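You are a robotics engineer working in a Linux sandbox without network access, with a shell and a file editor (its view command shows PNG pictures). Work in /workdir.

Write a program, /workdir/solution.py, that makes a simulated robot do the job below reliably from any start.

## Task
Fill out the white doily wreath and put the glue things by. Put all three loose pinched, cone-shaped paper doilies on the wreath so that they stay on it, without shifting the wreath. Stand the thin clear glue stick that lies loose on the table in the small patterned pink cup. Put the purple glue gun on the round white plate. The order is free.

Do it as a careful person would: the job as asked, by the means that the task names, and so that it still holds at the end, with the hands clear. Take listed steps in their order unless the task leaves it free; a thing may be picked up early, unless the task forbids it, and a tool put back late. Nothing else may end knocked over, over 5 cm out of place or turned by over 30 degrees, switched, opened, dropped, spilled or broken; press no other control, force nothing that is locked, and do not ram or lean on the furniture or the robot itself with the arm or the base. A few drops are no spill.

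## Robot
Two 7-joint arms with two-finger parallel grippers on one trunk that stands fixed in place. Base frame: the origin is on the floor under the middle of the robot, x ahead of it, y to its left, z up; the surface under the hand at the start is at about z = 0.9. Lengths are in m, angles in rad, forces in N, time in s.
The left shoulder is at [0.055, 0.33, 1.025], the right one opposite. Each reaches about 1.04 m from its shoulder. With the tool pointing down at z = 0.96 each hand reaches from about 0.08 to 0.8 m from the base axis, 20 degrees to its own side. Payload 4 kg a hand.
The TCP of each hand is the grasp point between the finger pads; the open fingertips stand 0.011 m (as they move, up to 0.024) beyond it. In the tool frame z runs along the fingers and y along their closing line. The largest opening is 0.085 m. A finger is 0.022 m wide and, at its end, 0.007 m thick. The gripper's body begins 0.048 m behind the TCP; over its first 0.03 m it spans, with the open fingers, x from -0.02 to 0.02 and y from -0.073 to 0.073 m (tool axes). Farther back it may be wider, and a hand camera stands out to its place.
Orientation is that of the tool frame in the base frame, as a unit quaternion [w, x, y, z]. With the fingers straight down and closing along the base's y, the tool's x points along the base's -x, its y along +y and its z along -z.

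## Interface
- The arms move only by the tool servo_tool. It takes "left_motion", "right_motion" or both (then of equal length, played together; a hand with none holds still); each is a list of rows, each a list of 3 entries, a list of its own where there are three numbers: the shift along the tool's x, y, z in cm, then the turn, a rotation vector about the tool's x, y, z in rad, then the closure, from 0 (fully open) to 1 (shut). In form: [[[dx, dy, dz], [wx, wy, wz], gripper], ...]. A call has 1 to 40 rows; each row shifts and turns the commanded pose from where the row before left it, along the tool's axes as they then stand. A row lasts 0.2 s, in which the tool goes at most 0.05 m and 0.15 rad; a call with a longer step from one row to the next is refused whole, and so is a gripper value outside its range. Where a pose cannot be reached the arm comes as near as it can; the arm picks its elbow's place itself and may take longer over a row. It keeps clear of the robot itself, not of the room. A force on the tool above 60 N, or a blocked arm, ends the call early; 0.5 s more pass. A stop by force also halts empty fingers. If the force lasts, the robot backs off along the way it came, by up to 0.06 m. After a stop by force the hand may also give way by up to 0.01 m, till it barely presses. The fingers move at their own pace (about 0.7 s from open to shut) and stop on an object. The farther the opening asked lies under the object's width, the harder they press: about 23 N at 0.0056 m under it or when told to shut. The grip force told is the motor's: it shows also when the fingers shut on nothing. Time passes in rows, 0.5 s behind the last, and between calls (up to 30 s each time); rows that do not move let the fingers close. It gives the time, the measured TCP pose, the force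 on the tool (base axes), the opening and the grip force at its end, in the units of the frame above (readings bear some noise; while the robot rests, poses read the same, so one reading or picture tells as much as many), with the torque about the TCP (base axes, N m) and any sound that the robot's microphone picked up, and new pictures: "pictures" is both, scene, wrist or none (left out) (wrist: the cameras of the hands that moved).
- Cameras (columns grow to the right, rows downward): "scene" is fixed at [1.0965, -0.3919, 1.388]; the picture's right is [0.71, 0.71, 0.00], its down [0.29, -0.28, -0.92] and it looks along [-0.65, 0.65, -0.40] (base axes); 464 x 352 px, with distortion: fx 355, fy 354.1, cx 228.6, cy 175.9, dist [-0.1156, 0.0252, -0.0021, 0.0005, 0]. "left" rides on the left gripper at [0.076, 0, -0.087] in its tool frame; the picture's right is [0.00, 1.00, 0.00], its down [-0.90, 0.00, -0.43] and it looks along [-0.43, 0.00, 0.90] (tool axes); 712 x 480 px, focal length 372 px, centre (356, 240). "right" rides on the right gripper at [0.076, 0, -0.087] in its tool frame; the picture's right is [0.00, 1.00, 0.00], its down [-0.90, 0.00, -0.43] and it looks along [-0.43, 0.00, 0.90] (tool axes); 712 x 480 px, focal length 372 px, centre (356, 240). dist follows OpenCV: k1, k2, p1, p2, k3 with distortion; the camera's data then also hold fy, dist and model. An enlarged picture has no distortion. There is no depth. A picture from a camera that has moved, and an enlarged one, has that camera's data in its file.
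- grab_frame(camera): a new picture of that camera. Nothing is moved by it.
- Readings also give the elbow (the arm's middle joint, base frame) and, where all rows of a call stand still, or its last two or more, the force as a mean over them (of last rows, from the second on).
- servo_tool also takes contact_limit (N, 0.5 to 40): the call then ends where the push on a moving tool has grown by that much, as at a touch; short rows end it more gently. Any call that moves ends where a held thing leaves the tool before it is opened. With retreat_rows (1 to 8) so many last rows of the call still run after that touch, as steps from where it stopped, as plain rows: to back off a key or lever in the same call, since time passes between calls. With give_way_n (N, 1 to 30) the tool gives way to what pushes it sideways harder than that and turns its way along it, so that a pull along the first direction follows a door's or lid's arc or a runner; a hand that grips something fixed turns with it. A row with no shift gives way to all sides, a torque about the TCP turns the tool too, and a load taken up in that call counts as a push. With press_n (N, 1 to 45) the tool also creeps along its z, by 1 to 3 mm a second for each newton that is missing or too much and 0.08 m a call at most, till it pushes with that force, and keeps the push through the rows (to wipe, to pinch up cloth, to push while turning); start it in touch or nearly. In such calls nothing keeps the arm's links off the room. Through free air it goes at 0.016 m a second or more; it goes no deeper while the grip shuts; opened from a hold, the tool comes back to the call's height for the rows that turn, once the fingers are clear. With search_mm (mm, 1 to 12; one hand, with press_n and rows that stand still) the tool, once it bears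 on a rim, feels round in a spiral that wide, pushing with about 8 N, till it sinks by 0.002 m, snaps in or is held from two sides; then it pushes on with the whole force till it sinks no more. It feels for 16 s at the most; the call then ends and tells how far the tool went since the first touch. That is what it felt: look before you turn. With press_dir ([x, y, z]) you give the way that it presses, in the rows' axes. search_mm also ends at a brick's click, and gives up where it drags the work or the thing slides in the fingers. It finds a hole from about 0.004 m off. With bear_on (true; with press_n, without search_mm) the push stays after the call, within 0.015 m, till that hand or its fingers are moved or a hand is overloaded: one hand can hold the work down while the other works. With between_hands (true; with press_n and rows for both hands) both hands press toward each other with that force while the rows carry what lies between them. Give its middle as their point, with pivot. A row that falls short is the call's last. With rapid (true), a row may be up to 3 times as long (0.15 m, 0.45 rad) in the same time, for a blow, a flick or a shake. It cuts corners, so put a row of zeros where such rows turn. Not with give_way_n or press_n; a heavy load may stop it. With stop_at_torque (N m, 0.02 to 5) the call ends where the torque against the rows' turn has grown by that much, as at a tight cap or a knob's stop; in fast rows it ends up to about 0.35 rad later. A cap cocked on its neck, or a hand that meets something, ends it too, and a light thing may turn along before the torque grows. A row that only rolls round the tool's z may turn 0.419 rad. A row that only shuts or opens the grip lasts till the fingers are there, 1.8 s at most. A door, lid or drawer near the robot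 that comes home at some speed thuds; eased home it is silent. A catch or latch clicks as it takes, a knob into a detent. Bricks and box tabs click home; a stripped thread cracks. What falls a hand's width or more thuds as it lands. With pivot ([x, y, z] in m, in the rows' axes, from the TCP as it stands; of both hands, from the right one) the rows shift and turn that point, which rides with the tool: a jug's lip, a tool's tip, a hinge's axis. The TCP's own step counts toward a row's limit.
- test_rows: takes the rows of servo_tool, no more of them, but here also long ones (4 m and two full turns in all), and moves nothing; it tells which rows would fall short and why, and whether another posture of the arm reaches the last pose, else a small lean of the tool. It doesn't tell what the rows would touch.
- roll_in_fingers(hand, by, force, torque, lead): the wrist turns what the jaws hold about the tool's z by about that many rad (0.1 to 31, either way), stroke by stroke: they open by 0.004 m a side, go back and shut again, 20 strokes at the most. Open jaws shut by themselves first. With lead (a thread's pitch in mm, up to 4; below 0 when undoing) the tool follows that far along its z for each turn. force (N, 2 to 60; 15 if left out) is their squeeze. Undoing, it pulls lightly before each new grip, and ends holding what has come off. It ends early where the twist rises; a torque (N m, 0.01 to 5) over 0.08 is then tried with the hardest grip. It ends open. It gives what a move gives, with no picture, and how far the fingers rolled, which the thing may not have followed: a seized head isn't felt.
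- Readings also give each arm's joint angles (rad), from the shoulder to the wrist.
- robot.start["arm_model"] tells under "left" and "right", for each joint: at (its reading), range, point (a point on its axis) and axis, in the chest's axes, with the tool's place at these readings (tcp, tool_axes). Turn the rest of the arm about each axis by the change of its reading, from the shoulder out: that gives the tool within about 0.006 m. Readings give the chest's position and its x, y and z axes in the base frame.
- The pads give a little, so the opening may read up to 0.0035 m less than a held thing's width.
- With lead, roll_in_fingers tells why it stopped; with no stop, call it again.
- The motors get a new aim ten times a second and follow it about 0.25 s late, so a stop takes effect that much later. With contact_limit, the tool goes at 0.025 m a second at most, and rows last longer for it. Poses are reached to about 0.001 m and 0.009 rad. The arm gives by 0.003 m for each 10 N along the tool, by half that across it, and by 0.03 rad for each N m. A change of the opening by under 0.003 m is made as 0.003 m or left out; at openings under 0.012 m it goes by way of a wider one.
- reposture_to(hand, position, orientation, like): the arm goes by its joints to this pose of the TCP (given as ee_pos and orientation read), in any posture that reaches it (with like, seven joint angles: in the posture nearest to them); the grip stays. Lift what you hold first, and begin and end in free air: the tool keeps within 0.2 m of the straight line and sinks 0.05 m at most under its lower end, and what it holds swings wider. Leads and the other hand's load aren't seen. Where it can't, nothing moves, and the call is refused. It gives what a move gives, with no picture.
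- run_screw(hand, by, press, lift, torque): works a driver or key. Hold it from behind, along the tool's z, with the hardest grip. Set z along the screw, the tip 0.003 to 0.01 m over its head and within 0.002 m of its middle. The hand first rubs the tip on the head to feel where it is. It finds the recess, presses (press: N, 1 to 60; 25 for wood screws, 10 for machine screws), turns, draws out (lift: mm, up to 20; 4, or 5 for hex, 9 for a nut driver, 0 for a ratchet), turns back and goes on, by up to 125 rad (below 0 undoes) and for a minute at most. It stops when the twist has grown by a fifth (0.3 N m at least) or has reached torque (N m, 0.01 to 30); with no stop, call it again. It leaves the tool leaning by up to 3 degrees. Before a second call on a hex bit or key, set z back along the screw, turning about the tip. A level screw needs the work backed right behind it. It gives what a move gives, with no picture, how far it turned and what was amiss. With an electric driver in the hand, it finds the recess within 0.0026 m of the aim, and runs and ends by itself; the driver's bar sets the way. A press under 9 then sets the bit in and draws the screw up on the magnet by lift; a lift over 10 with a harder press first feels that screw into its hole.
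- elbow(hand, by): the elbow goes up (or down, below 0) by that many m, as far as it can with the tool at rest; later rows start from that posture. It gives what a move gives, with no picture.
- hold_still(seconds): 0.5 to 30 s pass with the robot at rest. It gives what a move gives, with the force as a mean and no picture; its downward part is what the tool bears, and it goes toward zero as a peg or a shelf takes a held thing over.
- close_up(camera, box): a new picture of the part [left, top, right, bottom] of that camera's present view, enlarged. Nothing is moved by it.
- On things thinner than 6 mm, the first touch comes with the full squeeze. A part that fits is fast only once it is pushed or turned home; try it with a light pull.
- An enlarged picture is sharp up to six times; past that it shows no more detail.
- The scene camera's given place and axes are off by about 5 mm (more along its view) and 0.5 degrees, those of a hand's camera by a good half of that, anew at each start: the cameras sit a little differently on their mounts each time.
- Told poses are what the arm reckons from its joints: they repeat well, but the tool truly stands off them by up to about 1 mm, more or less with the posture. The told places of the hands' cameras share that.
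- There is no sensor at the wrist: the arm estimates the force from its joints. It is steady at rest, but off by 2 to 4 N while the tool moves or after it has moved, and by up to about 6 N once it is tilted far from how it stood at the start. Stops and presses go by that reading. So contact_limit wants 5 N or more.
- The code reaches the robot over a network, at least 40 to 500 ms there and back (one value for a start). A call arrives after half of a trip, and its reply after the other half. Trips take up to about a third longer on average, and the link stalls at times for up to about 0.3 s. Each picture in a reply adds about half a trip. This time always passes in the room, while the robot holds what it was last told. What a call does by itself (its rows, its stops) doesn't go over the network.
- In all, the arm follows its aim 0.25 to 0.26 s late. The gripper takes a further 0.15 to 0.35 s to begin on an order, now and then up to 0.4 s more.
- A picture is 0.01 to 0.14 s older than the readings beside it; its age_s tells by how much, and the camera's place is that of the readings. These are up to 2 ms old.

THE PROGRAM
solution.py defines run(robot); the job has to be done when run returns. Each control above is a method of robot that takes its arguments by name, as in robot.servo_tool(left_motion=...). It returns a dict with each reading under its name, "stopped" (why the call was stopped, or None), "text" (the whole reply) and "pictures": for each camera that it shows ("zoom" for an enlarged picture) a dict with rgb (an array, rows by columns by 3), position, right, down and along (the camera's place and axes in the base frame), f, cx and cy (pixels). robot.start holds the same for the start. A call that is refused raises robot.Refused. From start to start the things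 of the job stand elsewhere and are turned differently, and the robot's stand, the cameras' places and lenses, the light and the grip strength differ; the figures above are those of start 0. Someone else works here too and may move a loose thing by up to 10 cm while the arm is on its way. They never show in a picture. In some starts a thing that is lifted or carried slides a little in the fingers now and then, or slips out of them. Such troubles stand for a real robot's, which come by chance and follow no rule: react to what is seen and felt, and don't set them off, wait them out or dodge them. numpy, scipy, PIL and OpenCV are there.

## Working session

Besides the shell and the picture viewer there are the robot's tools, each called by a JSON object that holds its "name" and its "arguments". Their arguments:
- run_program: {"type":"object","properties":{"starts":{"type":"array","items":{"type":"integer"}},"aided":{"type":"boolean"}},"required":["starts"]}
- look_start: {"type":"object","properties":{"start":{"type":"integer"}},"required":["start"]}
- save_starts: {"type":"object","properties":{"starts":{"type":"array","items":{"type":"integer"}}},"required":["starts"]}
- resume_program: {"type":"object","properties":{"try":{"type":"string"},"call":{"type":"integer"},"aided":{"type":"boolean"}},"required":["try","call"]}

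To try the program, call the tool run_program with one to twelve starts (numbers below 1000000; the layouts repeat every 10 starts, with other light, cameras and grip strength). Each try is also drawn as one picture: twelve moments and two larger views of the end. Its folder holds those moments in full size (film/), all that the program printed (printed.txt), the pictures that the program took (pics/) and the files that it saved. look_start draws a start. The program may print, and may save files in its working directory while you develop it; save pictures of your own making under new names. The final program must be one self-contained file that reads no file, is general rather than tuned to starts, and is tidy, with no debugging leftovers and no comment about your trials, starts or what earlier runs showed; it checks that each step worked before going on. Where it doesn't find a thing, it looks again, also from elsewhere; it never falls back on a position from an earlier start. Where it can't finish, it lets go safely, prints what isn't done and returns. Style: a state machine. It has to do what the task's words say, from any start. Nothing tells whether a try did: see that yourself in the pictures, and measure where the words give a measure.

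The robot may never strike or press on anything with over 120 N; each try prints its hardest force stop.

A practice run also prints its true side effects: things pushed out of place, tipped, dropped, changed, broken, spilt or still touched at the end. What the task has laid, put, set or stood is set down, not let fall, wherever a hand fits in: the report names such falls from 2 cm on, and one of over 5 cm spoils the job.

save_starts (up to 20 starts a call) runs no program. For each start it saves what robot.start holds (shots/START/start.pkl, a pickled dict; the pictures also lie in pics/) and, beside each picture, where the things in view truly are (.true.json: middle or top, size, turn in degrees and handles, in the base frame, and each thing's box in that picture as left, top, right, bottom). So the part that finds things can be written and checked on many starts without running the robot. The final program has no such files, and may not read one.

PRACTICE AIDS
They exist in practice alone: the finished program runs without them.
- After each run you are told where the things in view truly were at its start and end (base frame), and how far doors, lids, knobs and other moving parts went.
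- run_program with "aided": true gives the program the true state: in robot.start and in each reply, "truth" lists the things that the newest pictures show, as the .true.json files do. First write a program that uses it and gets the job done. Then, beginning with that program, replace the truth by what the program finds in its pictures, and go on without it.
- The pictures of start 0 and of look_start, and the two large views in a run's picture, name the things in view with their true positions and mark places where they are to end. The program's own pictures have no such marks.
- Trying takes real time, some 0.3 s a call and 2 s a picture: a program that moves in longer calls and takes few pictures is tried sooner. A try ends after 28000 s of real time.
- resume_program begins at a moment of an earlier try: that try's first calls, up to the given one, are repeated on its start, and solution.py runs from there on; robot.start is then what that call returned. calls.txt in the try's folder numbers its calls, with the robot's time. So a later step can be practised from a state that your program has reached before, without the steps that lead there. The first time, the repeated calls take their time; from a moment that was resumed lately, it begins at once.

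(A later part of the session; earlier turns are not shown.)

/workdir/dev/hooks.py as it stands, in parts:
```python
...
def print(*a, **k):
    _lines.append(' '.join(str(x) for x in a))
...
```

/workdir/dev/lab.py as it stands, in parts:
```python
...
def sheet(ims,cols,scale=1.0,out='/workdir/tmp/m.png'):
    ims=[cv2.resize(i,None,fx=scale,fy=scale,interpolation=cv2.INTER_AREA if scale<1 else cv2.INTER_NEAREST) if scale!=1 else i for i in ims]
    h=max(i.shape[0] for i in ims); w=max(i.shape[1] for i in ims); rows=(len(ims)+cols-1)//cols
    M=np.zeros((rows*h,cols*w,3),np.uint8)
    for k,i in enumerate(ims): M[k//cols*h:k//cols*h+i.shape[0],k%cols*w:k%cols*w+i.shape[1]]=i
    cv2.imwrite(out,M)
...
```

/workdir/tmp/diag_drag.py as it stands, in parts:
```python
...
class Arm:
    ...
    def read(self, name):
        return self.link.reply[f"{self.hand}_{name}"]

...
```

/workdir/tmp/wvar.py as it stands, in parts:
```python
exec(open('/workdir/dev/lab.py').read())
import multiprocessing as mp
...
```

{"name": "run_program", "arguments": {"starts": [77,79,80,81,82,83,84,85,86,88]}}

```text
start 77: the program ran to its end; ended at 492 s after 166 calls; force stops 0; side effects: none; picture: runs/043_start77/film.png
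truly, at the start (base frame, m): pinched doily middle [0.633, 0.148, 0.919], its own corners [[0.605, 0.124, 0.962], [0.608, 0.192, 0.921], [0.619, 0.202, 0.906], [0.598, 0.122, 0.954]], 33% lying open; doily wreath middle [0.643, 0.441, 0.958], turned 0.0 degrees; pinched doily middle [0.6, 0.045, 0.922], its own corners [[0.566, 0.094, 0.932], [0.584, 0.0, 0.942], [0.584, -0.008, 0.929], [0.57, 0.091, 0.942]], 24% lying open; pinched doily middle [0.758, 0.148, 0.917], its own corners [[0.787, 0.121, 0.951], [0.717, 0.115, 0.906], [0.706, 0.126, 0.913], [0.799, 0.12, 0.942]], 32% lying open; glue stick middle [0.244, 0.226, 0.903], turned 100.0 degrees; candle cup top [0.213, 0.056, 0.904], turned -110.0 degrees; hot glue gun middle [0.278, 0.428, 0.92], turned -40.0 degrees; side plate middle [0.43, 0.16, 0.91], turned 0.0 degrees; glue stick in the gun middle [0.275, 0.43, 0.969], slid to 0.0 (shut 0.0, open 0.036); small cup middle [0.213, 0.056, 0.935], turned -110.0 degrees; bare foam ring middle [0.35, -0.14, 0.913], turned 0.0 degrees
truly, at the end (base frame, m): pinched doily middle [0.651, 0.576, 1.003], its own corners [[0.649, 0.518, 1.008], [0.614, 0.587, 1.034], [0.615, 0.611, 1.031], [0.638, 0.522, 1.003]], 37% lying open; doily wreath middle [0.643, 0.441, 0.958], turned 0.0 degrees; pinched doily middle [0.528, 0.519, 1.01], its own corners [[0.505, 0.569, 1.036], [0.515, 0.473, 1.03], [0.51, 0.467, 1.016], [0.513, 0.564, 1.044]], 28% lying open; pinched doily middle [0.536, 0.327, 0.999], its own corners [[0.543, 0.282, 1.026], [0.483, 0.337, 1.004], [0.486, 0.353, 1.011], [0.544, 0.275, 1.015]], 35% lying open; glue stick middle [0.216, 0.056, 0.955], turned -175.0 degrees; candle cup top [0.213, 0.056, 0.904], turned -110.0 degrees; hot glue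 gun middle [0.429, 0.16, 0.926], turned -40.0 degrees; side plate middle [0.43, 0.16, 0.91], turned 0.0 degrees; glue stick in the gun middle [0.427, 0.162, 0.975], slid to 0.0 (shut 0.0, open 0.036); glue drip tile middle [0.385, -0.43, 0.903], turned 0.0 degrees; coral ribbon spool middle [0.255, -0.435, 0.913], turned 30.0 degrees; jar of pearl beads middle [0.46, -0.55, 0.935], turned 0.0 degrees; spare ribbon middle [0.405, -0.33, 0.9], its own corners [[0.584, -0.354, 0.9], [0.585, -0.316, 0.9], [0.226, -0.306, 0.9], [0.225, -0.344, 0.9]], 100% lying open; turquoise ribbon spool middle [0.255, -0.55, 0.921], turned 30.0 degrees; wooden craft stick middle [0.54, -0.427, 0.901], turned 0.0 degrees; wooden craft stick middle [0.54, -0.4, 0.901], turned -2.0 degrees
truly, parts that move: glue stick in the gun slides from 0 (shut) to 36 (open) mm: 0 at the start, 0 to 0 on the way, 0 at the end; glue gun trigger slides from 0 (shut) to 8 (open) mm: -0 at the start, -0 to -0 on the way, -0 at the end
turn_stick: a thing is no longer where it was seen
All done.

start 79: the program ran to its end; ended at 392 s after 143 calls; force stops 0; side effects: none; picture: runs/043_start79/film.png
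truly, at the start (base frame, m): pinched doily middle [0.683, 0.148, 0.919], its own corners [[0.655, 0.124, 0.962], [0.658, 0.192, 0.921], [0.669, 0.202, 0.906], [0.648, 0.122, 0.954]], 33% lying open; doily wreath middle [0.693, 0.441, 0.958], turned 0.0 degrees; pinched doily middle [0.65, 0.045, 0.922], its own corners [[0.616, 0.094, 0.932], [0.634, 0.0, 0.942], [0.634, -0.008, 0.929], [0.62, 0.091, 0.942]], 24% lying open; pinched doily middle [0.808, 0.148, 0.917], its own corners [[0.837, 0.121, 0.951], [0.767, 0.115, 0.906], [0.756, 0.126, 0.913], [0.849, 0.12, 0.942]], 32% lying open; glue stick middle [0.294, 0.226, 0.903], turned 100.0 degrees; candle cup top [0.286, 0.136, 0.904], turned 2.0 degrees; hot glue gun middle [0.328, 0.428, 0.92], turned -40.0 degrees; side plate middle [0.48, 0.16, 0.91], turned 0.0 degrees; glue stick in the gun middle [0.325, 0.43, 0.969], slid to 0.0 (shut 0.0, open 0.036); small cup middle [0.286, 0.136, 0.935], turned 2.0 degrees; bare foam ring middle [0.4, -0.14, 0.913], turned 0.0 degrees
truly, at the end (base frame, m): pinched doily middle [0.57, 0.494, 1.001], its own corners [[0.58, 0.439, 1.006], [0.521, 0.494, 1.013], [0.517, 0.516, 1.012], [0.574, 0.439, 0.996]], 34% lying open; doily wreath middle [0.693, 0.441, 0.958], turned 0.0 degrees; pinched doily middle [0.695, 0.58, 1.008], its own corners [[0.694, 0.63, 1.041], [0.663, 0.542, 1.021], [0.656, 0.542, 1.007], [0.698, 0.622, 1.048]], 28% lying open; pinched doily middle [0.578, 0.34, 0.998], its own corners [[0.609, 0.315, 1.031], [0.534, 0.308, 0.992], [0.529, 0.315, 1.0], [0.623, 0.315, 1.022]], 32% lying open; glue stick middle [0.287, 0.132, 0.955], turned -116.0 degrees; candle cup top [0.286, 0.136, 0.904], turned 2.0 degrees; hot glue gun middle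 [0.482, 0.162, 0.926], turned -40.0 degrees; side plate middle [0.48, 0.16, 0.91], turned 0.0 degrees; glue stick in the gun middle [0.48, 0.164, 0.975], slid to 0.0 (shut 0.0, open 0.036); coral ribbon spool middle [0.305, -0.435, 0.913], turned 30.0 degrees; glue drip tile middle [0.435, -0.43, 0.903], turned 0.0 degrees; turquoise ribbon spool middle [0.305, -0.55, 0.921], turned 30.0 degrees; spare ribbon middle [0.455, -0.33, 0.9], its own corners [[0.634, -0.354, 0.9], [0.635, -0.316, 0.9], [0.276, -0.306, 0.9], [0.275, -0.344, 0.9]], 100% lying open; jar of pearl beads middle [0.51, -0.55, 0.935], turned 0.0 degrees; wooden craft stick middle [0.59, -0.427, 0.901], turned 0.0 degrees; wooden craft stick middle [0.59, -0.4, 0.901], turned -2.0 degrees
truly, parts that move: glue stick in the gun slides from 0 (shut) to 36 (open) mm: 0 at the start, 0 to 0 on the way, 0 at the end; glue gun trigger slides from 0 (shut) to 8 (open) mm: -0 at the start, -0 to -0 on the way, -0 at the end
All done.

start 80: the program ran to its end; ended at 397 s after 137 calls; force stops 0; side effects: none; picture: runs/043_start80/film.png
truly, at the start (base frame, m): pinched doily middle [0.583, 0.048, 0.919], its own corners [[0.555, 0.024, 0.962], [0.558, 0.092, 0.921], [0.569, 0.102, 0.906], [0.548, 0.022, 0.954]], 33% lying open; doily wreath middle [0.593, 0.341, 0.958], turned 0.0 degrees; pinched doily middle [0.55, -0.055, 0.922], its own corners [[0.516, -0.006, 0.932], [0.534, -0.1, 0.942], [0.534, -0.108, 0.929], [0.52, -0.009, 0.942]], 24% lying open; pinched doily middle [0.708, 0.048, 0.917], its own corners [[0.737, 0.021, 0.951], [0.667, 0.015, 0.906], [0.656, 0.026, 0.913], [0.749, 0.02, 0.942]], 32% lying open; glue stick middle [0.194, 0.126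, 0.903], turned 100.0 degrees; candle cup top [0.162, 0.011, 0.904], turned 5.0 degrees; hot glue gun middle [0.228, 0.328, 0.92], turned -40.0 degrees; side plate middle [0.38, 0.06, 0.91], turned 0.0 degrees; glue stick in the gun middle [0.225, 0.33, 0.969], slid to 0.0 (shut 0.0, open 0.036); bare foam ring middle [0.3, -0.24, 0.913], turned 0.0 degrees; small cup middle [0.162, 0.011, 0.935], turned 5.0 degrees
truly, at the end (base frame, m): pinched doily middle [0.608, 0.49, 1.035], its own corners [[0.59, 0.462, 1.083], [0.571, 0.524, 1.03], [0.579, 0.534, 1.007], [0.578, 0.461, 1.07]], 30% lying open; doily wreath middle [0.593, 0.341, 0.958], turned 0.0 degrees; pinched doily middle [0.48, 0.421, 1.01], its own corners [[0.456, 0.47, 1.037], [0.465, 0.374, 1.027], [0.46, 0.369, 1.013], [0.463, 0.465, 1.045]], 28% lying open; pinched doily middle [0.491, 0.225, 1.0], its own corners [[0.497, 0.182, 1.029], [0.437, 0.233, 1.0], [0.439, 0.249, 1.007], [0.5, 0.174, 1.018]], 34% lying open; glue stick middle [0.164, 0.004, 0.955], turned 124.0 degrees; candle cup top [0.162, 0.011, 0.904], turned 5.0 degrees; hot glue gun middle [0.384, 0.059, 0.926], turned -40.0 degrees; side plate middle [0.38, 0.06, 0.91], turned 0.0 degrees; spare ribbon middle [0.355, -0.43, 0.9], its own corners [[0.534, -0.454, 0.9], [0.535, -0.416, 0.9], [0.176, -0.406, 0.9], [0.175, -0.444, 0.9]], 100% lying open; glue drip tile middle [0.335, -0.53, 0.903], turned 0.0 degrees; glue stick in the gun middle [0.381, 0.061, 0.975], slid to 0.0 (shut 0.0, open 0.036); wooden craft stick middle [0.49, -0.5, 0.901], turned -2.0 degrees; wooden craft stick middle [0.49, -0.527, 0.901], turned 0.0 degrees; bare foam ring middle [0.3, -0.24, 0.913], turned 0.0 degrees; coral ribbon spool middle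 [0.205, -0.535, 0.913], turned 30.0 degrees; wooden craft stick middle [0.49, -0.554, 0.901], turned 2.0 degrees
truly, parts that move: glue stick in the gun slides from 0 (shut) to 36 (open) mm: 0 at the start, 0 to 0 on the way, 0 at the end; glue gun trigger slides from 0 (shut) to 8 (open) mm: -0 at the start, -0 to -0 on the way, -0 at the end
All done.

start 81: the program ran to its end; ended at 394 s after 144 calls; force stops 0; side effects: none; picture: runs/043_start81/film.png
truly, at the start (base frame, m): pinched doily middle [0.583, 0.048, 0.919], its own corners [[0.555, 0.024, 0.962], [0.558, 0.092, 0.921], [0.569, 0.102, 0.906], [0.548, 0.022, 0.954]], 33% lying open; doily wreath middle [0.593, 0.341, 0.958], turned 0.0 degrees; pinched doily middle [0.55, -0.055, 0.922], its own corners [[0.516, -0.006, 0.932], [0.534, -0.1, 0.942], [0.534, -0.108, 0.929], [0.52, -0.009, 0.942]], 24% lying open; pinched doily middle [0.708, 0.048, 0.917], its own corners [[0.737, 0.021, 0.951], [0.667, 0.015, 0.906], [0.656, 0.026, 0.913], [0.749, 0.02, 0.942]], 32% lying open; glue stick middle [0.194, 0.126, 0.903], turned 100.0 degrees; candle cup top [0.166, -0.062, 0.904], turned -153.0 degrees; hot glue gun middle [0.228, 0.328, 0.92], turned -40.0 degrees; side plate middle [0.384, 0.01, 0.91], turned -178.0 degrees; glue stick in the gun middle [0.225, 0.33, 0.969], slid to 0.0 (shut 0.0, open 0.036); small cup middle [0.166, -0.062, 0.935], turned -153.0 degrees; bare foam ring middle [0.3, -0.24, 0.913], turned 0.0 degrees
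truly, at the end (base frame, m): pinched doily middle [0.58, 0.47, 1.004], its own corners [[0.57, 0.418, 1.024], [0.541, 0.494, 1.025], [0.545, 0.514, 1.018], [0.562, 0.418, 1.015]], 38% lying open; doily wreath middle [0.593, 0.341, 0.958], turned 0.0 degrees; pinched doily middle [0.451, 0.381, 0.993], its own corners [[0.467, 0.392, 1.051], [0.405, 0.357, 0.985], [0.4, 0.368, 0.976], [0.468, 0.381, 1.05]], 28% lying open; pinched doily middle [0.486, 0.231, 1.0], its own corners [[0.469, 0.198, 1.038], [0.449, 0.27, 0.997], [0.46, 0.282, 1.001], [0.465, 0.188, 1.028]], 34% lying open; glue stick middle [0.163, -0.065, 0.955], turned 148.0 degrees; candle cup top [0.166, -0.062, 0.904], turned -153.0 degrees; hot glue gun middle [0.382, 0.009, 0.926], turned -41.0 degrees; side plate middle [0.384, 0.01, 0.91], turned -178.0 degrees; spare ribbon middle [0.355, -0.43, 0.9], its own corners [[0.534, -0.454, 0.9], [0.535, -0.416, 0.9], [0.176, -0.406, 0.9], [0.175, -0.444, 0.9]], 100% lying open; glue drip tile middle [0.335, -0.53, 0.903], turned 0.0 degrees; wooden craft stick middle [0.49, -0.5, 0.901], turned -2.0 degrees; wooden craft stick middle [0.49, -0.527, 0.901], turned 0.0 degrees; bare foam ring middle [0.3, -0.24, 0.913], turned 0.0 degrees; coral ribbon spool middle [0.205, -0.535, 0.913], turned 30.0 degrees; glue stick in the gun middle [0.38, 0.011, 0.975], slid to 0.0 (shut 0.0, open 0.036); wooden craft stick middle [0.49, -0.554, 0.901], turned 2.0 degrees
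truly, parts that move: glue stick in the gun slides from 0 (shut) to 36 (open) mm: 0 at the start, 0 to 0 on the way, 0 at the end; glue gun trigger slides from 0 (shut) to 8 (open) mm: -0 at the start, -0 to -0 on the way, -0 at the end
All done.

start 82: the program ran to its end; ended at 421 s after 154 calls; force stops 0; side effects: none; picture: runs/043_start82/film.png
truly, at the start (base frame, m): pinched doily middle [0.683, 0.098, 0.919], its own corners [[0.655, 0.074, 0.962], [0.658, 0.142, 0.921], [0.669, 0.152, 0.906], [0.648, 0.072, 0.954]], 33% lying open; doily wreath middle [0.693, 0.391, 0.958], turned 0.0 degrees; pinched doily middle [0.65, -0.005, 0.922], its own corners [[0.616, 0.044, 0.932], [0.634, -0.05, 0.942], [0.634, -0.058, 0.929], [0.62, 0.041, 0.942]], 24% lying open; pinched doily middle [0.808, 0.098, 0.917], its own corners [[0.837, 0.071, 0.951], [0.767, 0.065, 0.906], [0.756, 0.076, 0.913], [0.849, 0.07, 0.942]], 32% lying open; glue stick middle [0.294, 0.176, 0.903], turned 100.0 degrees; candle cup top [0.263, -0.004, 0.904], turned -66.0 degrees; hot glue gun middle [0.328, 0.378, 0.92], turned -40.0 degrees; side plate middle [0.48, 0.11, 0.91], turned 0.0 degrees; glue stick in the gun middle [0.325, 0.38, 0.969], slid to 0.0 (shut 0.0, open 0.036); glue gun trigger middle [0.323, 0.382, 0.925], slid to -0.0 (shut 0.0, open 0.008); small cup middle [0.263, -0.004, 0.935], turned -66.0 degrees; bare foam ring middle [0.4, -0.19, 0.913], turned 0.0 degrees
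truly, at the end (base frame, m): pinched doily middle [0.588, 0.489, 1.01], its own corners [[0.564, 0.447, 1.04], [0.566, 0.528, 1.033], [0.576, 0.544, 1.022], [0.555, 0.45, 1.032]], 38% lying open; doily wreath middle [0.693, 0.391, 0.958], turned 0.0 degrees; pinched doily middle [0.703, 0.533, 1.006], its own corners [[0.702, 0.585, 1.038], [0.674, 0.494, 1.024], [0.666, 0.491, 1.011], [0.707, 0.577, 1.044]], 28% lying open; pinched doily middle [0.601, 0.287, 1.006], its own corners [[0.585, 0.242, 1.029], [0.555, 0.313, 0.997], [0.56, 0.327, 1.006], [0.587, 0.235, 1.019]], 28% lying open; glue stick middle [0.263, -0.008, 0.955], turned -112.0 degrees; candle cup top [0.263, -0.004, 0.904], turned -66.0 degrees; hot glue gun middle [0.481, 0.111, 0.926], turned -40.0 degrees; side plate middle [0.48, 0.11, 0.91], turned 0.0 degrees; glue stick in the gun middle [0.478, 0.113, 0.975], slid to 0.0 (shut 0.0, open 0.036); coral ribbon spool middle [0.305, -0.485, 0.913], turned 30.0 degrees; glue drip tile middle [0.435, -0.48, 0.903], turned 0.0 degrees; spare ribbon middle [0.455, -0.38, 0.9], its own corners [[0.634, -0.404, 0.9], [0.635, -0.366, 0.9], [0.276, -0.356, 0.9], [0.275, -0.394, 0.9]], 100% lying open; glue gun trigger middle [0.476, 0.115, 0.931], slid to -0.0 (shut 0.0, open 0.008); turquoise ribbon spool middle [0.305, -0.6, 0.921], turned 30.0 degrees; jar of pearl beads middle [0.51, -0.6, 0.935], turned 0.0 degrees; bare foam ring middle [0.4, -0.19, 0.913], turned 0.0 degrees
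truly, parts that move: glue stick in the gun slides from 0 (shut) to 36 (open) mm: 0 at the start, 0 to 0 on the way, 0 at the end; glue gun trigger slides from 0 (shut) to 8 (open) mm: -0 at the start, -0 to -0 on the way, -0 at the end
All done.

start 83: the program ran to its end; ended at 396 s after 148 calls; force stops 0; side effects: none; picture: runs/043_start83/film.png
truly, at the start (base frame, m): pinched doily middle [0.633, 0.098, 0.919], its own corners [[0.605, 0.074, 0.962], [0.608, 0.142, 0.921], [0.619, 0.152, 0.906], [0.598, 0.072, 0.954]], 33% lying open; doily wreath middle [0.643, 0.391, 0.958], turned 0.0 degrees; pinched doily middle [0.6, -0.005, 0.922], its own corners [[0.566, 0.044, 0.932], [0.584, -0.05, 0.942], [0.584, -0.058, 0.929], [0.57, 0.041, 0.942]], 24% lying open; pinched doily middle [0.758, 0.098, 0.917], its own corners [[0.787, 0.071, 0.951], [0.717, 0.065, 0.906], [0.706, 0.076, 0.913], [0.799, 0.07, 0.942]], 32% lying open; glue stick middle [0.244, 0.176, 0.903], turned 100.0 degrees; candle cup top [0.248, 0.084, 0.904], turned -173.0 degrees; hot glue gun middle [0.278, 0.378, 0.92], turned -40.0 degrees; side plate middle [0.43, 0.11, 0.91], turned 0.0 degrees; glue stick in the gun middle [0.275, 0.38, 0.969], slid to 0.0 (shut 0.0, open 0.036); small cup middle [0.248, 0.084, 0.935], turned -173.0 degrees; bare foam ring middle [0.35, -0.19, 0.913], turned 0.0 degrees
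truly, at the end (base frame, m): pinched doily middle [0.526, 0.482, 1.007], its own corners [[0.482, 0.447, 1.01], [0.515, 0.511, 1.047], [0.533, 0.524, 1.046], [0.477, 0.457, 1.006]], 37% lying open; doily wreath middle [0.643, 0.391, 0.958], turned 0.0 degrees; pinched doily middle [0.652, 0.532, 1.006], its own corners [[0.659, 0.587, 1.03], [0.615, 0.502, 1.026], [0.607, 0.499, 1.013], [0.663, 0.579, 1.038]], 27% lying open; pinched doily middle [0.528, 0.283, 0.997], its own corners [[0.556, 0.251, 1.028], [0.478, 0.265, 1.001], [0.472, 0.28, 1.007], [0.561, 0.244, 1.017]], 35% lying open; glue stick middle [0.25, 0.08, 0.955], turned -14.0 degrees; candle cup top [0.248, 0.084, 0.904], turned -173.0 degrees; hot glue gun middle [0.431, 0.113, 0.926], turned -42.0 degrees; side plate middle [0.43, 0.11, 0.91], turned 0.0 degrees; glue stick in the gun middle [0.429, 0.116, 0.975], slid to 0.0 (shut 0.0, open 0.036); glue drip tile middle [0.385, -0.48, 0.903], turned 0.0 degrees; spare ribbon middle [0.405, -0.38, 0.9], its own corners [[0.584, -0.404, 0.9], [0.585, -0.366, 0.9], [0.226, -0.356, 0.9], [0.225, -0.394, 0.9]], 100% lying open; coral ribbon spool middle [0.255, -0.485, 0.913], turned 30.0 degrees; glue gun trigger middle [0.427, 0.118, 0.931], slid to -0.0 (shut 0.0, open 0.008); jar of pearl beads middle [0.46, -0.6, 0.935], turned 0.0 degrees; turquoise ribbon spool middle [0.255, -0.6, 0.921], turned 30.0 degrees; wooden craft stick middle [0.54, -0.45, 0.901], turned -2.0 degrees
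truly, parts that move: glue stick in the gun slides from 0 (shut) to 36 (open) mm: 0 at the start, 0 to 0 on the way, 0 at the end; glue gun trigger slides from 0 (shut) to 8 (open) mm: -0 at the start, -0 to -0 on the way, -0 at the end
All done.

start 84: the program ran to its end; ended at 419 s after 149 calls; force stops 0; side effects: none; picture: runs/043_start84/film.png
truly, at the start (base frame, m): pinched doily middle [0.583, 0.098, 0.919], its own corners [[0.555, 0.074, 0.962], [0.558, 0.142, 0.921], [0.569, 0.152, 0.906], [0.548, 0.072, 0.954]], 33% lying open; doily wreath middle [0.593, 0.391, 0.958], turned 0.0 degrees; pinched doily middle [0.55, -0.005, 0.922], its own corners [[0.516, 0.044, 0.932], [0.534, -0.05, 0.942], [0.534, -0.058, 0.929], [0.52, 0.041, 0.942]], 24% lying open; pinched doily middle [0.708, 0.098, 0.917], its own corners [[0.737, 0.071, 0.951], [0.667, 0.065, 0.906], [0.656, 0.076, 0.913], [0.749, 0.07, 0.942]], 32% lying open; glue stick middle [0.194, 0.176, 0.903], turned 100.0 degrees; candle cup top [0.21, 0.056, 0.904], turned 131.0 degrees; hot glue gun middle [0.228, 0.378, 0.92], turned -40.0 degrees; side plate middle [0.38, 0.11, 0.91], turned 0.0 degrees; glue stick in the gun middle [0.225, 0.38, 0.969], slid to 0.0 (shut 0.0, open 0.036); small cup middle [0.21, 0.056, 0.935], turned 131.0 degrees; bare foam ring middle [0.3, -0.19, 0.913], turned 0.0 degrees
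truly, at the end (base frame, m): pinched doily middle [0.58, 0.52, 1.004], its own corners [[0.57, 0.467, 1.024], [0.541, 0.543, 1.025], [0.546, 0.564, 1.018], [0.562, 0.468, 1.015]], 38% lying open; doily wreath middle [0.593, 0.391, 0.958], turned 0.0 degrees; pinched doily middle [0.451, 0.432, 0.993], its own corners [[0.466, 0.442, 1.051], [0.406, 0.407, 0.984], [0.4, 0.418, 0.975], [0.468, 0.431, 1.05]], 28% lying open; pinched doily middle [0.482, 0.28, 0.997], its own corners [[0.505, 0.245, 1.029], [0.43, 0.266, 0.999], [0.425, 0.281, 1.005], [0.511, 0.238, 1.019]], 34% lying open; glue stick middle [0.21, 0.053, 0.955], turned -52.0 degrees; candle cup top [0.21, 0.056, 0.904], turned 131.0 degrees; hot glue gun middle [0.38, 0.115, 0.926], turned -40.0 degrees; side plate middle [0.38, 0.11, 0.91], turned 0.0 degrees; spare ribbon middle [0.355, -0.38, 0.9], its own corners [[0.534, -0.404, 0.9], [0.535, -0.366, 0.9], [0.176, -0.356, 0.9], [0.175, -0.394, 0.9]], 100% lying open; glue drip tile middle [0.335, -0.48, 0.903], turned 0.0 degrees; glue stick in the gun middle [0.378, 0.117, 0.975], slid to 0.0 (shut 0.0, open 0.036); jar of pearl beads middle [0.41, -0.6, 0.935], turned 0.0 degrees; wooden craft stick middle [0.49, -0.45, 0.901], turned -2.0 degrees; wooden craft stick middle [0.49, -0.477, 0.901], turned 0.0 degrees; coral ribbon spool middle [0.205, -0.485, 0.913], turned 30.0 degrees; wooden craft stick middle [0.49, -0.504, 0.901], turned 2.0 degrees
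truly, parts that move: glue stick in the gun slides from 0 (shut) to 36 (open) mm: 0 at the start, 0 to 0 on the way, 0 at the end; glue gun trigger slides from 0 (shut) to 8 (open) mm: -0 at the start, -0 to -0 on the way, -0 at the end
turn_stick: a thing is no longer where it was seen
All done.

start 85: the program ran to its end; ended at 570 s after 219 calls; force stops 0; side effects: none; picture: runs/043_start85/film.png
truly, at the start (base frame, m): pinched doily middle [0.683, 0.148, 0.919], its own corners [[0.655, 0.124, 0.962], [0.658, 0.192, 0.921], [0.669, 0.202, 0.906], [0.648, 0.122, 0.954]], 33% lying open; doily wreath middle [0.693, 0.441, 0.958], turned 0.0 degrees; pinched doily middle [0.65, 0.045, 0.922], its own corners [[0.616, 0.094, 0.932], [0.634, 0.0, 0.942], [0.634, -0.008, 0.929], [0.62, 0.091, 0.942]], 24% lying open; pinched doily middle [0.808, 0.148, 0.917], its own corners [[0.837, 0.121, 0.951], [0.767, 0.115, 0.906], [0.756, 0.126, 0.913], [0.849, 0.12, 0.942]], 32% lying open; glue stick middle [0.294, 0.226, 0.903], turned 100.0 degrees; candle cup top [0.312, 0.089, 0.904], turned -159.0 degrees; hot glue gun middle [0.328, 0.428, 0.92], turned -40.0 degrees; side plate middle [0.48, 0.16, 0.91], turned 0.0 degrees; glue stick in the gun middle [0.325, 0.43, 0.969], slid to 0.0 (shut 0.0, open 0.036); small cup middle [0.312, 0.089, 0.935], turned -159.0 degrees; bare foam ring middle [0.4, -0.14, 0.913], turned 0.0 degrees; spare ribbon middle [0.455, -0.33, 0.9], its own corners [[0.634, -0.354, 0.9], [0.635, -0.316, 0.9], [0.276, -0.306, 0.9], [0.275, -0.344, 0.9]], 100% lying open
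truly, at the end (base frame, m): pinched doily middle [0.572, 0.523, 1.009], its own corners [[0.546, 0.49, 1.047], [0.564, 0.568, 1.032], [0.574, 0.58, 1.018], [0.537, 0.495, 1.041]], 37% lying open; doily wreath middle [0.693, 0.441, 0.958], turned 0.0 degrees; pinched doily middle [0.681, 0.582, 1.01], its own corners [[0.71, 0.632, 1.03], [0.638, 0.567, 1.035], [0.628, 0.566, 1.021], [0.711, 0.623, 1.038]], 26% lying open; pinched doily middle [0.611, 0.331, 1.006], its own corners [[0.594, 0.288, 1.032], [0.566, 0.359, 0.996], [0.573, 0.374, 1.005], [0.595, 0.281, 1.021]], 30% lying open; glue stick middle [0.315, 0.088, 0.955], turned -100.0 degrees; candle cup top [0.312, 0.089, 0.904], turned -159.0 degrees; hot glue gun middle [0.484, 0.158, 0.926], turned -39.0 degrees; side plate middle [0.48, 0.16, 0.91], turned 0.0 degrees; glue stick in the gun middle [0.482, 0.161, 0.975], slid to 0.0 (shut 0.0, open 0.036); coral ribbon spool middle [0.305, -0.435, 0.913], turned 30.0 degrees; glue drip tile middle [0.435, -0.43, 0.903], turned 0.0 degrees; turquoise ribbon spool middle [0.305, -0.55, 0.921], turned 30.0 degrees; spare ribbon middle [0.455, -0.33, 0.9], its own corners [[0.634, -0.354, 0.9], [0.635, -0.316, 0.9], [0.276, -0.306, 0.9], [0.275, -0.344, 0.9]], 100% lying open; jar of pearl beads middle [0.51, -0.55, 0.935], turned 0.0 degrees; wooden craft stick middle [0.59, -0.427, 0.901], turned 0.0 degrees; wooden craft stick middle [0.59, -0.4, 0.901], turned -2.0 degrees
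truly, parts that move: glue stick in the gun slides from 0 (shut) to 36 (open) mm: 0 at the start, 0 to 0 on the way, 0 at the end; glue gun trigger slides from 0 (shut) to 8 (open) mm: -0 at the start, -0 to -0 on the way, -0 at the end
stand_stick: the stick does not line up with the cup
lift_stick: it slipped out of the fingers
lift_stick: a thing is no longer where it was seen
All done.

start 86: the program ran to its end; ended at 390 s after 143 calls; force stops 0; side effects: none; picture: runs/043_start86/film.png
truly, at the start (base frame, m): pinched doily middle [0.633, 0.048, 0.919], its own corners [[0.605, 0.024, 0.962], [0.608, 0.092, 0.921], [0.619, 0.102, 0.906], [0.598, 0.022, 0.954]], 33% lying open; doily wreath middle [0.643, 0.341, 0.958], turned 0.0 degrees; pinched doily middle [0.6, -0.055, 0.922], its own corners [[0.566, -0.006, 0.932], [0.584, -0.1, 0.942], [0.584, -0.108, 0.929], [0.57, -0.009, 0.942]], 24% lying open; pinched doily middle [0.758, 0.048, 0.917], its own corners [[0.787, 0.021, 0.951], [0.717, 0.015, 0.906], [0.706, 0.026, 0.913], [0.799, 0.02, 0.942]], 32% lying open; glue stick middle [0.244, 0.126, 0.903], turned 100.0 degrees; candle cup top [0.245, -0.056, 0.904], turned 140.0 degrees; hot glue gun middle [0.278, 0.328, 0.92], turned -40.0 degrees; side plate middle [0.43, 0.06, 0.91], turned 0.0 degrees; glue stick in the gun middle [0.275, 0.33, 0.969], slid to 0.0 (shut 0.0, open 0.036); small cup middle [0.245, -0.056, 0.935], turned 140.0 degrees; bare foam ring middle [0.35, -0.24, 0.913], turned 0.0 degrees
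truly, at the end (base frame, m): pinched doily middle [0.653, 0.491, 1.007], its own corners [[0.636, 0.461, 1.051], [0.642, 0.537, 1.026], [0.65, 0.549, 1.009], [0.625, 0.464, 1.046]], 36% lying open; doily wreath middle [0.643, 0.341, 0.958], turned 0.0 degrees; pinched doily middle [0.555, 0.435, 1.012], its own corners [[0.538, 0.471, 1.056], [0.538, 0.386, 1.014], [0.531, 0.386, 1.0], [0.546, 0.463, 1.061]], 28% lying open; pinched doily middle [0.538, 0.23, 1.002], its own corners [[0.546, 0.189, 1.031], [0.485, 0.231, 1.001], [0.485, 0.247, 1.009], [0.548, 0.181, 1.021]], 31% lying open; glue stick middle [0.245, -0.062, 0.955], turned -173.0 degrees; candle cup top [0.245, -0.056, 0.904], turned 140.0 degrees; hot glue gun middle [0.431, 0.061, 0.926], turned -40.0 degrees; side plate middle [0.43, 0.06, 0.91], turned 0.0 degrees; spare ribbon middle [0.405, -0.43, 0.9], its own corners [[0.584, -0.454, 0.9], [0.585, -0.416, 0.9], [0.226, -0.406, 0.9], [0.225, -0.444, 0.9]], 100% lying open; glue stick in the gun middle [0.428, 0.063, 0.975], slid to 0.0 (shut 0.0, open 0.036); glue drip tile middle [0.385, -0.53, 0.903], turned 0.0 degrees; coral ribbon spool middle [0.255, -0.535, 0.913], turned 30.0 degrees; bare foam ring middle [0.35, -0.24, 0.913], turned 0.0 degrees; glue gun trigger middle [0.426, 0.065, 0.931], slid to -0.0 (shut 0.0, open 0.008); wooden craft stick middle [0.54, -0.5, 0.901], turned -2.0 degrees; wooden craft stick middle [0.54, -0.527, 0.901], turned 0.0 degrees
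truly, parts that move: glue stick in the gun slides from 0 (shut) to 36 (open) mm: 0 at the start, 0 to 0 on the way, 0 at the end; glue gun trigger slides from 0 (shut) to 8 (open) mm: -0 at the start, -0 to -0 on the way, -0 at the end
All done.

start 88: the program ran to its end; ended at 731 s after 264 calls; force stops 1, the hardest at 60 N; side effects: none; picture: runs/043_start88/film.png
truly, at the start (base frame, m): pinched doily middle [0.633, 0.048, 0.919], its own corners [[0.605, 0.024, 0.962], [0.608, 0.092, 0.921], [0.619, 0.102, 0.906], [0.598, 0.022, 0.954]], 33% lying open; doily wreath middle [0.643, 0.341, 0.958], turned 0.0 degrees; pinched doily middle [0.6, -0.055, 0.922], its own corners [[0.566, -0.006, 0.932], [0.584, -0.1, 0.942], [0.584, -0.108, 0.929], [0.57, -0.009, 0.942]], 24% lying open; pinched doily middle [0.758, 0.048, 0.917], its own corners [[0.787, 0.021, 0.951], [0.717, 0.015, 0.906], [0.706, 0.026, 0.913], [0.799, 0.02, 0.942]], 32% lying open; glue stick middle [0.244, 0.126, 0.903], turned 100.0 degrees; candle cup top [0.258, 0.009, 0.904], turned 60.0 degrees; hot glue gun middle [0.278, 0.328, 0.92], turned -40.0 degrees; side plate middle [0.43, 0.06, 0.91], turned 0.0 degrees; glue stick in the gun middle [0.275, 0.33, 0.969], slid to 0.0 (shut 0.0, open 0.036); small cup middle [0.258, 0.009, 0.935], turned 60.0 degrees; bare foam ring middle [0.35, -0.24, 0.913], turned 0.0 degrees
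truly, at the end (base frame, m): pinched doily middle [0.705, 0.253, 1.014], its own corners [[0.664, 0.236, 1.052], [0.683, 0.296, 0.997], [0.702, 0.301, 0.981], [0.659, 0.235, 1.037]], 30% lying open; doily wreath middle [0.643, 0.341, 0.958], turned 0.0 degrees; pinched doily middle [0.654, 0.484, 1.007], its own corners [[0.647, 0.534, 1.038], [0.628, 0.442, 1.024], [0.62, 0.44, 1.01], [0.653, 0.527, 1.045]], 28% lying open; pinched doily middle [0.53, 0.438, 1.015], its own corners [[0.568, 0.429, 1.043], [0.524, 0.388, 0.998], [0.511, 0.387, 1.005], [0.577, 0.437, 1.039]], 29% lying open; glue stick middle [0.26, 0.007, 0.955], turned -106.0 degrees; candle cup top [0.258, 0.009, 0.904], turned 60.0 degrees; hot glue gun middle [0.432, 0.059, 0.926], turned -41.0 degrees; side plate middle [0.43, 0.06, 0.91], turned 0.0 degrees; spare ribbon middle [0.405, -0.43, 0.9], its own corners [[0.584, -0.454, 0.9], [0.585, -0.416, 0.9], [0.226, -0.406, 0.9], [0.225, -0.444, 0.9]], 100% lying open; glue stick in the gun middle [0.429, 0.062, 0.975], slid to 0.0 (shut 0.0, open 0.036); glue drip tile middle [0.385, -0.53, 0.903], turned 0.0 degrees; coral ribbon spool middle [0.255, -0.535, 0.913], turned 30.0 degrees; bare foam ring middle [0.35, -0.24, 0.913], turned 0.0 degrees; glue gun trigger middle [0.427, 0.064, 0.931], slid to -0.0 (shut 0.0, open 0.008); wooden craft stick middle [0.54, -0.5, 0.901], turned -2.0 degrees; wooden craft stick middle [0.54, -0.527, 0.901], turned 0.0 degrees
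truly, parts that move: glue stick in the gun slides from 0 (shut) to 36 (open) mm: 0 at the start, 0 to 0 on the way, 0 at the end; glue gun trigger slides from 0 (shut) to 8 (open) mm: -0 at the start, -0 to -0 on the way, -0 at the end
turn_stick: a thing is no longer where it was seen
lay_doily: stopped in row 3 (left hand): the force on the tool changed by as much as was asked; the commanded pose now lies on the row's line, as far along as the tool got
pick_doily: the fingers shut to 0.0003 m
look_at_doilies: the doily is nowhere to be seen
look_at_doilies: the doily is nowhere to be seen
look_at_doilies: the doily is nowhere to be seen
Not done: not all doilies are seen on the wreath.
```

```bash
cd /workdir && cmp solution.py runs/043_start88/solution.py && cp solution.py tmp/solution_run043.py && rm -rf tmp/src_run043 && cp -r src tmp/src_run043; cat runs/043_start88/printed.txt; sed -n 75,150p runs/043_start88/calls.txt | cut -c1-60 | paste - - - ; ls runs/043_start88/film
```

```text
turn_stick: a thing is no longer where it was seen
lay_doily: stopped in row 3 (left hand): the force on the tool changed by as much as was asked; the commanded pose now lies on the row's line, as far along as the tool got
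pick_doily: the fingers shut to 0.0003 m
look_at_doilies: the doily is nowhere to be seen
look_at_doilies: the doily is nowhere to be seen
look_at_doilies: the doily is nowhere to be seen
Not done: not all doilies are seen on the wreath.
75 199.3 s servo_tool	76 200.9 s servo_tool	77 202.2 s servo_tool
78 209.9 s servo_tool	79 212.1 s servo_tool	80 213.9 s servo_tool
81 215.9 s servo_tool	82 228.1 s servo_tool	83 229.9 s servo_tool
84 231.9 s servo_tool	85 233.8 s servo_tool	86 235.5 s servo_tool
87 237.5 s servo_tool	88 239.6 s servo_tool	89 241.6 s servo_tool
90 243.5 s servo_tool	91 245.3 s servo_tool	92 247.1 s servo_tool
93 249.1 s servo_tool	94 251.2 s servo_tool	95 252.9 s servo_tool
96 254.7 s servo_tool	97 256.5 s servo_tool	98 258.4 s servo_tool
99 260.1 s servo_tool	100 261.8 s servo_tool	101 263.4 s servo_tool
102 265.1 s servo_tool	103 266.9 s servo_tool	104 268.6 s servo_tool
105 270.2 s servo_tool	106 271.6 s servo_tool	107 273.2 s servo_tool
108 277.2 s servo_tool	109 283.7 s reposture_to	110 287.9 s servo_tool
111 289.3 s servo_tool	112 291.4 s servo_tool	113 297.6 s servo_tool
114 299.1 s servo_tool	115 300.6 s servo_tool	116 302.0 s servo_tool
117 303.6 s servo_tool	118 304.9 s servo_tool	119 312.1 s servo_tool
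120 314.3 s servo_tool	121 316.3 s servo_tool	122 318.3 s servo_tool
123 345.4 s servo_tool	124 349.2 s servo_tool	125 350.8 s servo_tool
126 352.6 s servo_tool	127 356.9 s servo_tool	128 358.3 s servo_tool
129 359.6 s servo_tool	130 366.1 s servo_tool	131 367.5 s servo_tool
132 368.8 s servo_tool	133 370.2 s servo_tool	134 371.6 s servo_tool
135 372.9 s servo_tool	136 382.1 s servo_tool	137 384.4 s servo_tool
138 386.3 s servo_tool	139 388.4 s servo_tool	140 413.1 s servo_tool
141 417.6 s servo_tool	142 419.0 s servo_tool	143 420.8 s servo_tool
144 427.1 s servo_tool	145 428.6 s servo_tool	146 430.0 s servo_tool
147 434.9 s servo_tool	148 436.3 s servo_tool	149 437.6 s servo_tool
150 439.0 s servo_tool		
00_0s.png
01_33s.png
02_68s.png
03_99s.png
04_126s.png
05_172s.png
06_228s.png
07_284s.png
08_366s.png
09_483s.png
10_603s.png
11_731s.png
```

View /workdir/runs/043_start88/film.png

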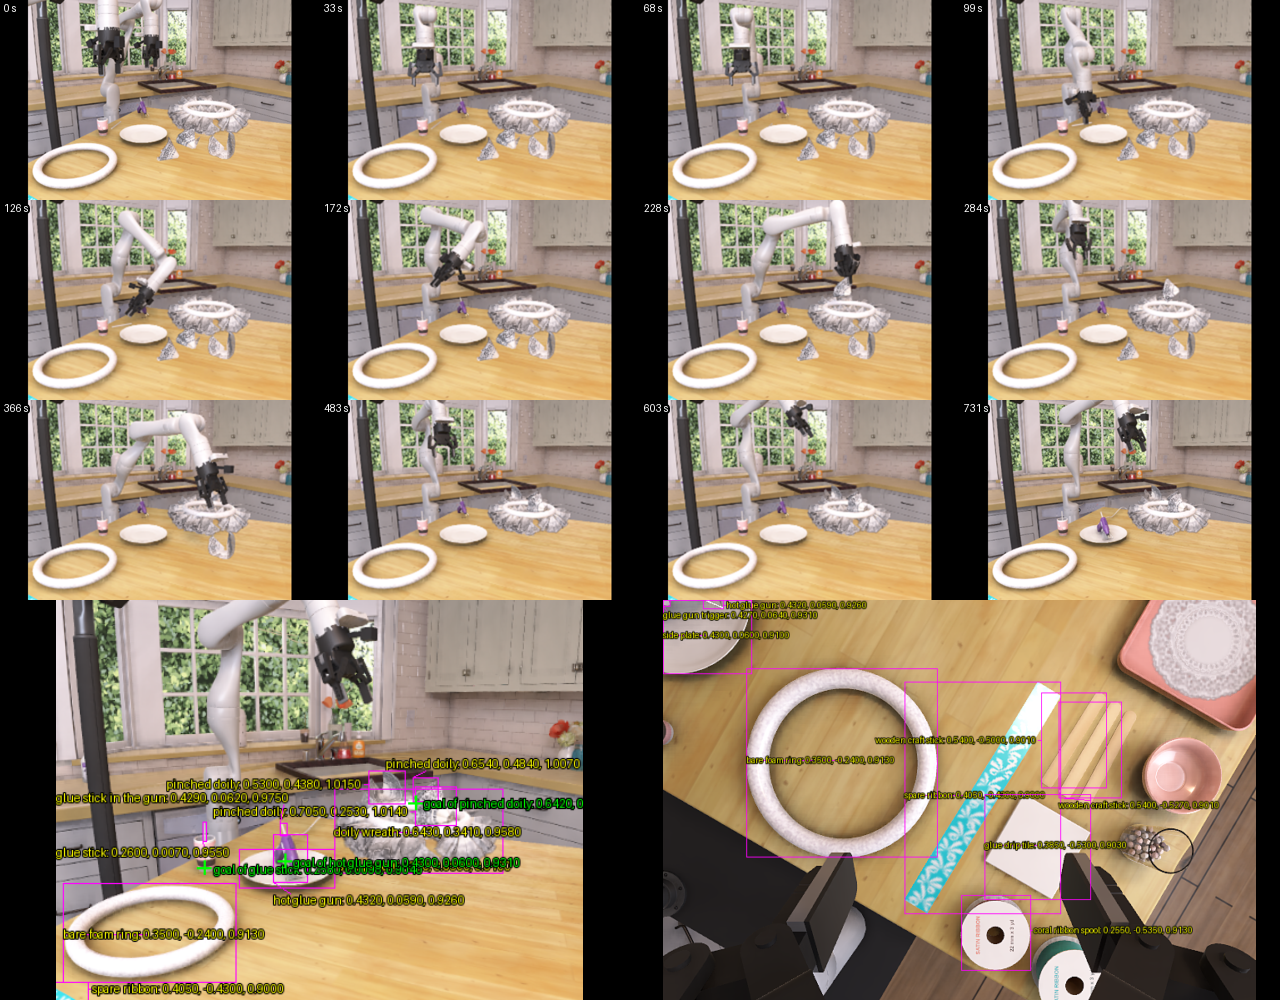

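```bash
cd /workdir && rm -f tmp/m.png tmp/e.png && python3 - <<'E'
exec(open('/workdir/dev/lab.py').read())
fs=['06_228s','07_284s','08_366s','11_731s']
ims=[cv2.imread(f'runs/043_start88/film/{f}.png') for f in fs]
print(ims[0].shape)
h,w=ims[0].shape[:2]
sheet([cv2.resize(i[int(h*.25):int(h*.85),int(w*.4):],None,fx=2.6*464/w,fy=2.6*464/w,interpolation=cv2.INTER_CUBIC) for i in ims],2)
ims=[]
for d in sorted(glob.glob('runs/043_*')):
    i=cv2.imread(sorted(glob.glob(d+'/film/*.png'))[-1]); h,w=i.shape[:2]
    i=cv2.resize(i[int(h*.36):int(h*.86),int(w*.12):int(w*.97)],(520,232),interpolation=cv2.INTER_CUBIC)
    cv2.putText(i,d[-2:],(4,20),0,0.7,(0,0,255),2); ims.append(i)
sheet(ims,3,out='tmp/e.png')
E
```

```text
(400, 640, 3)
```

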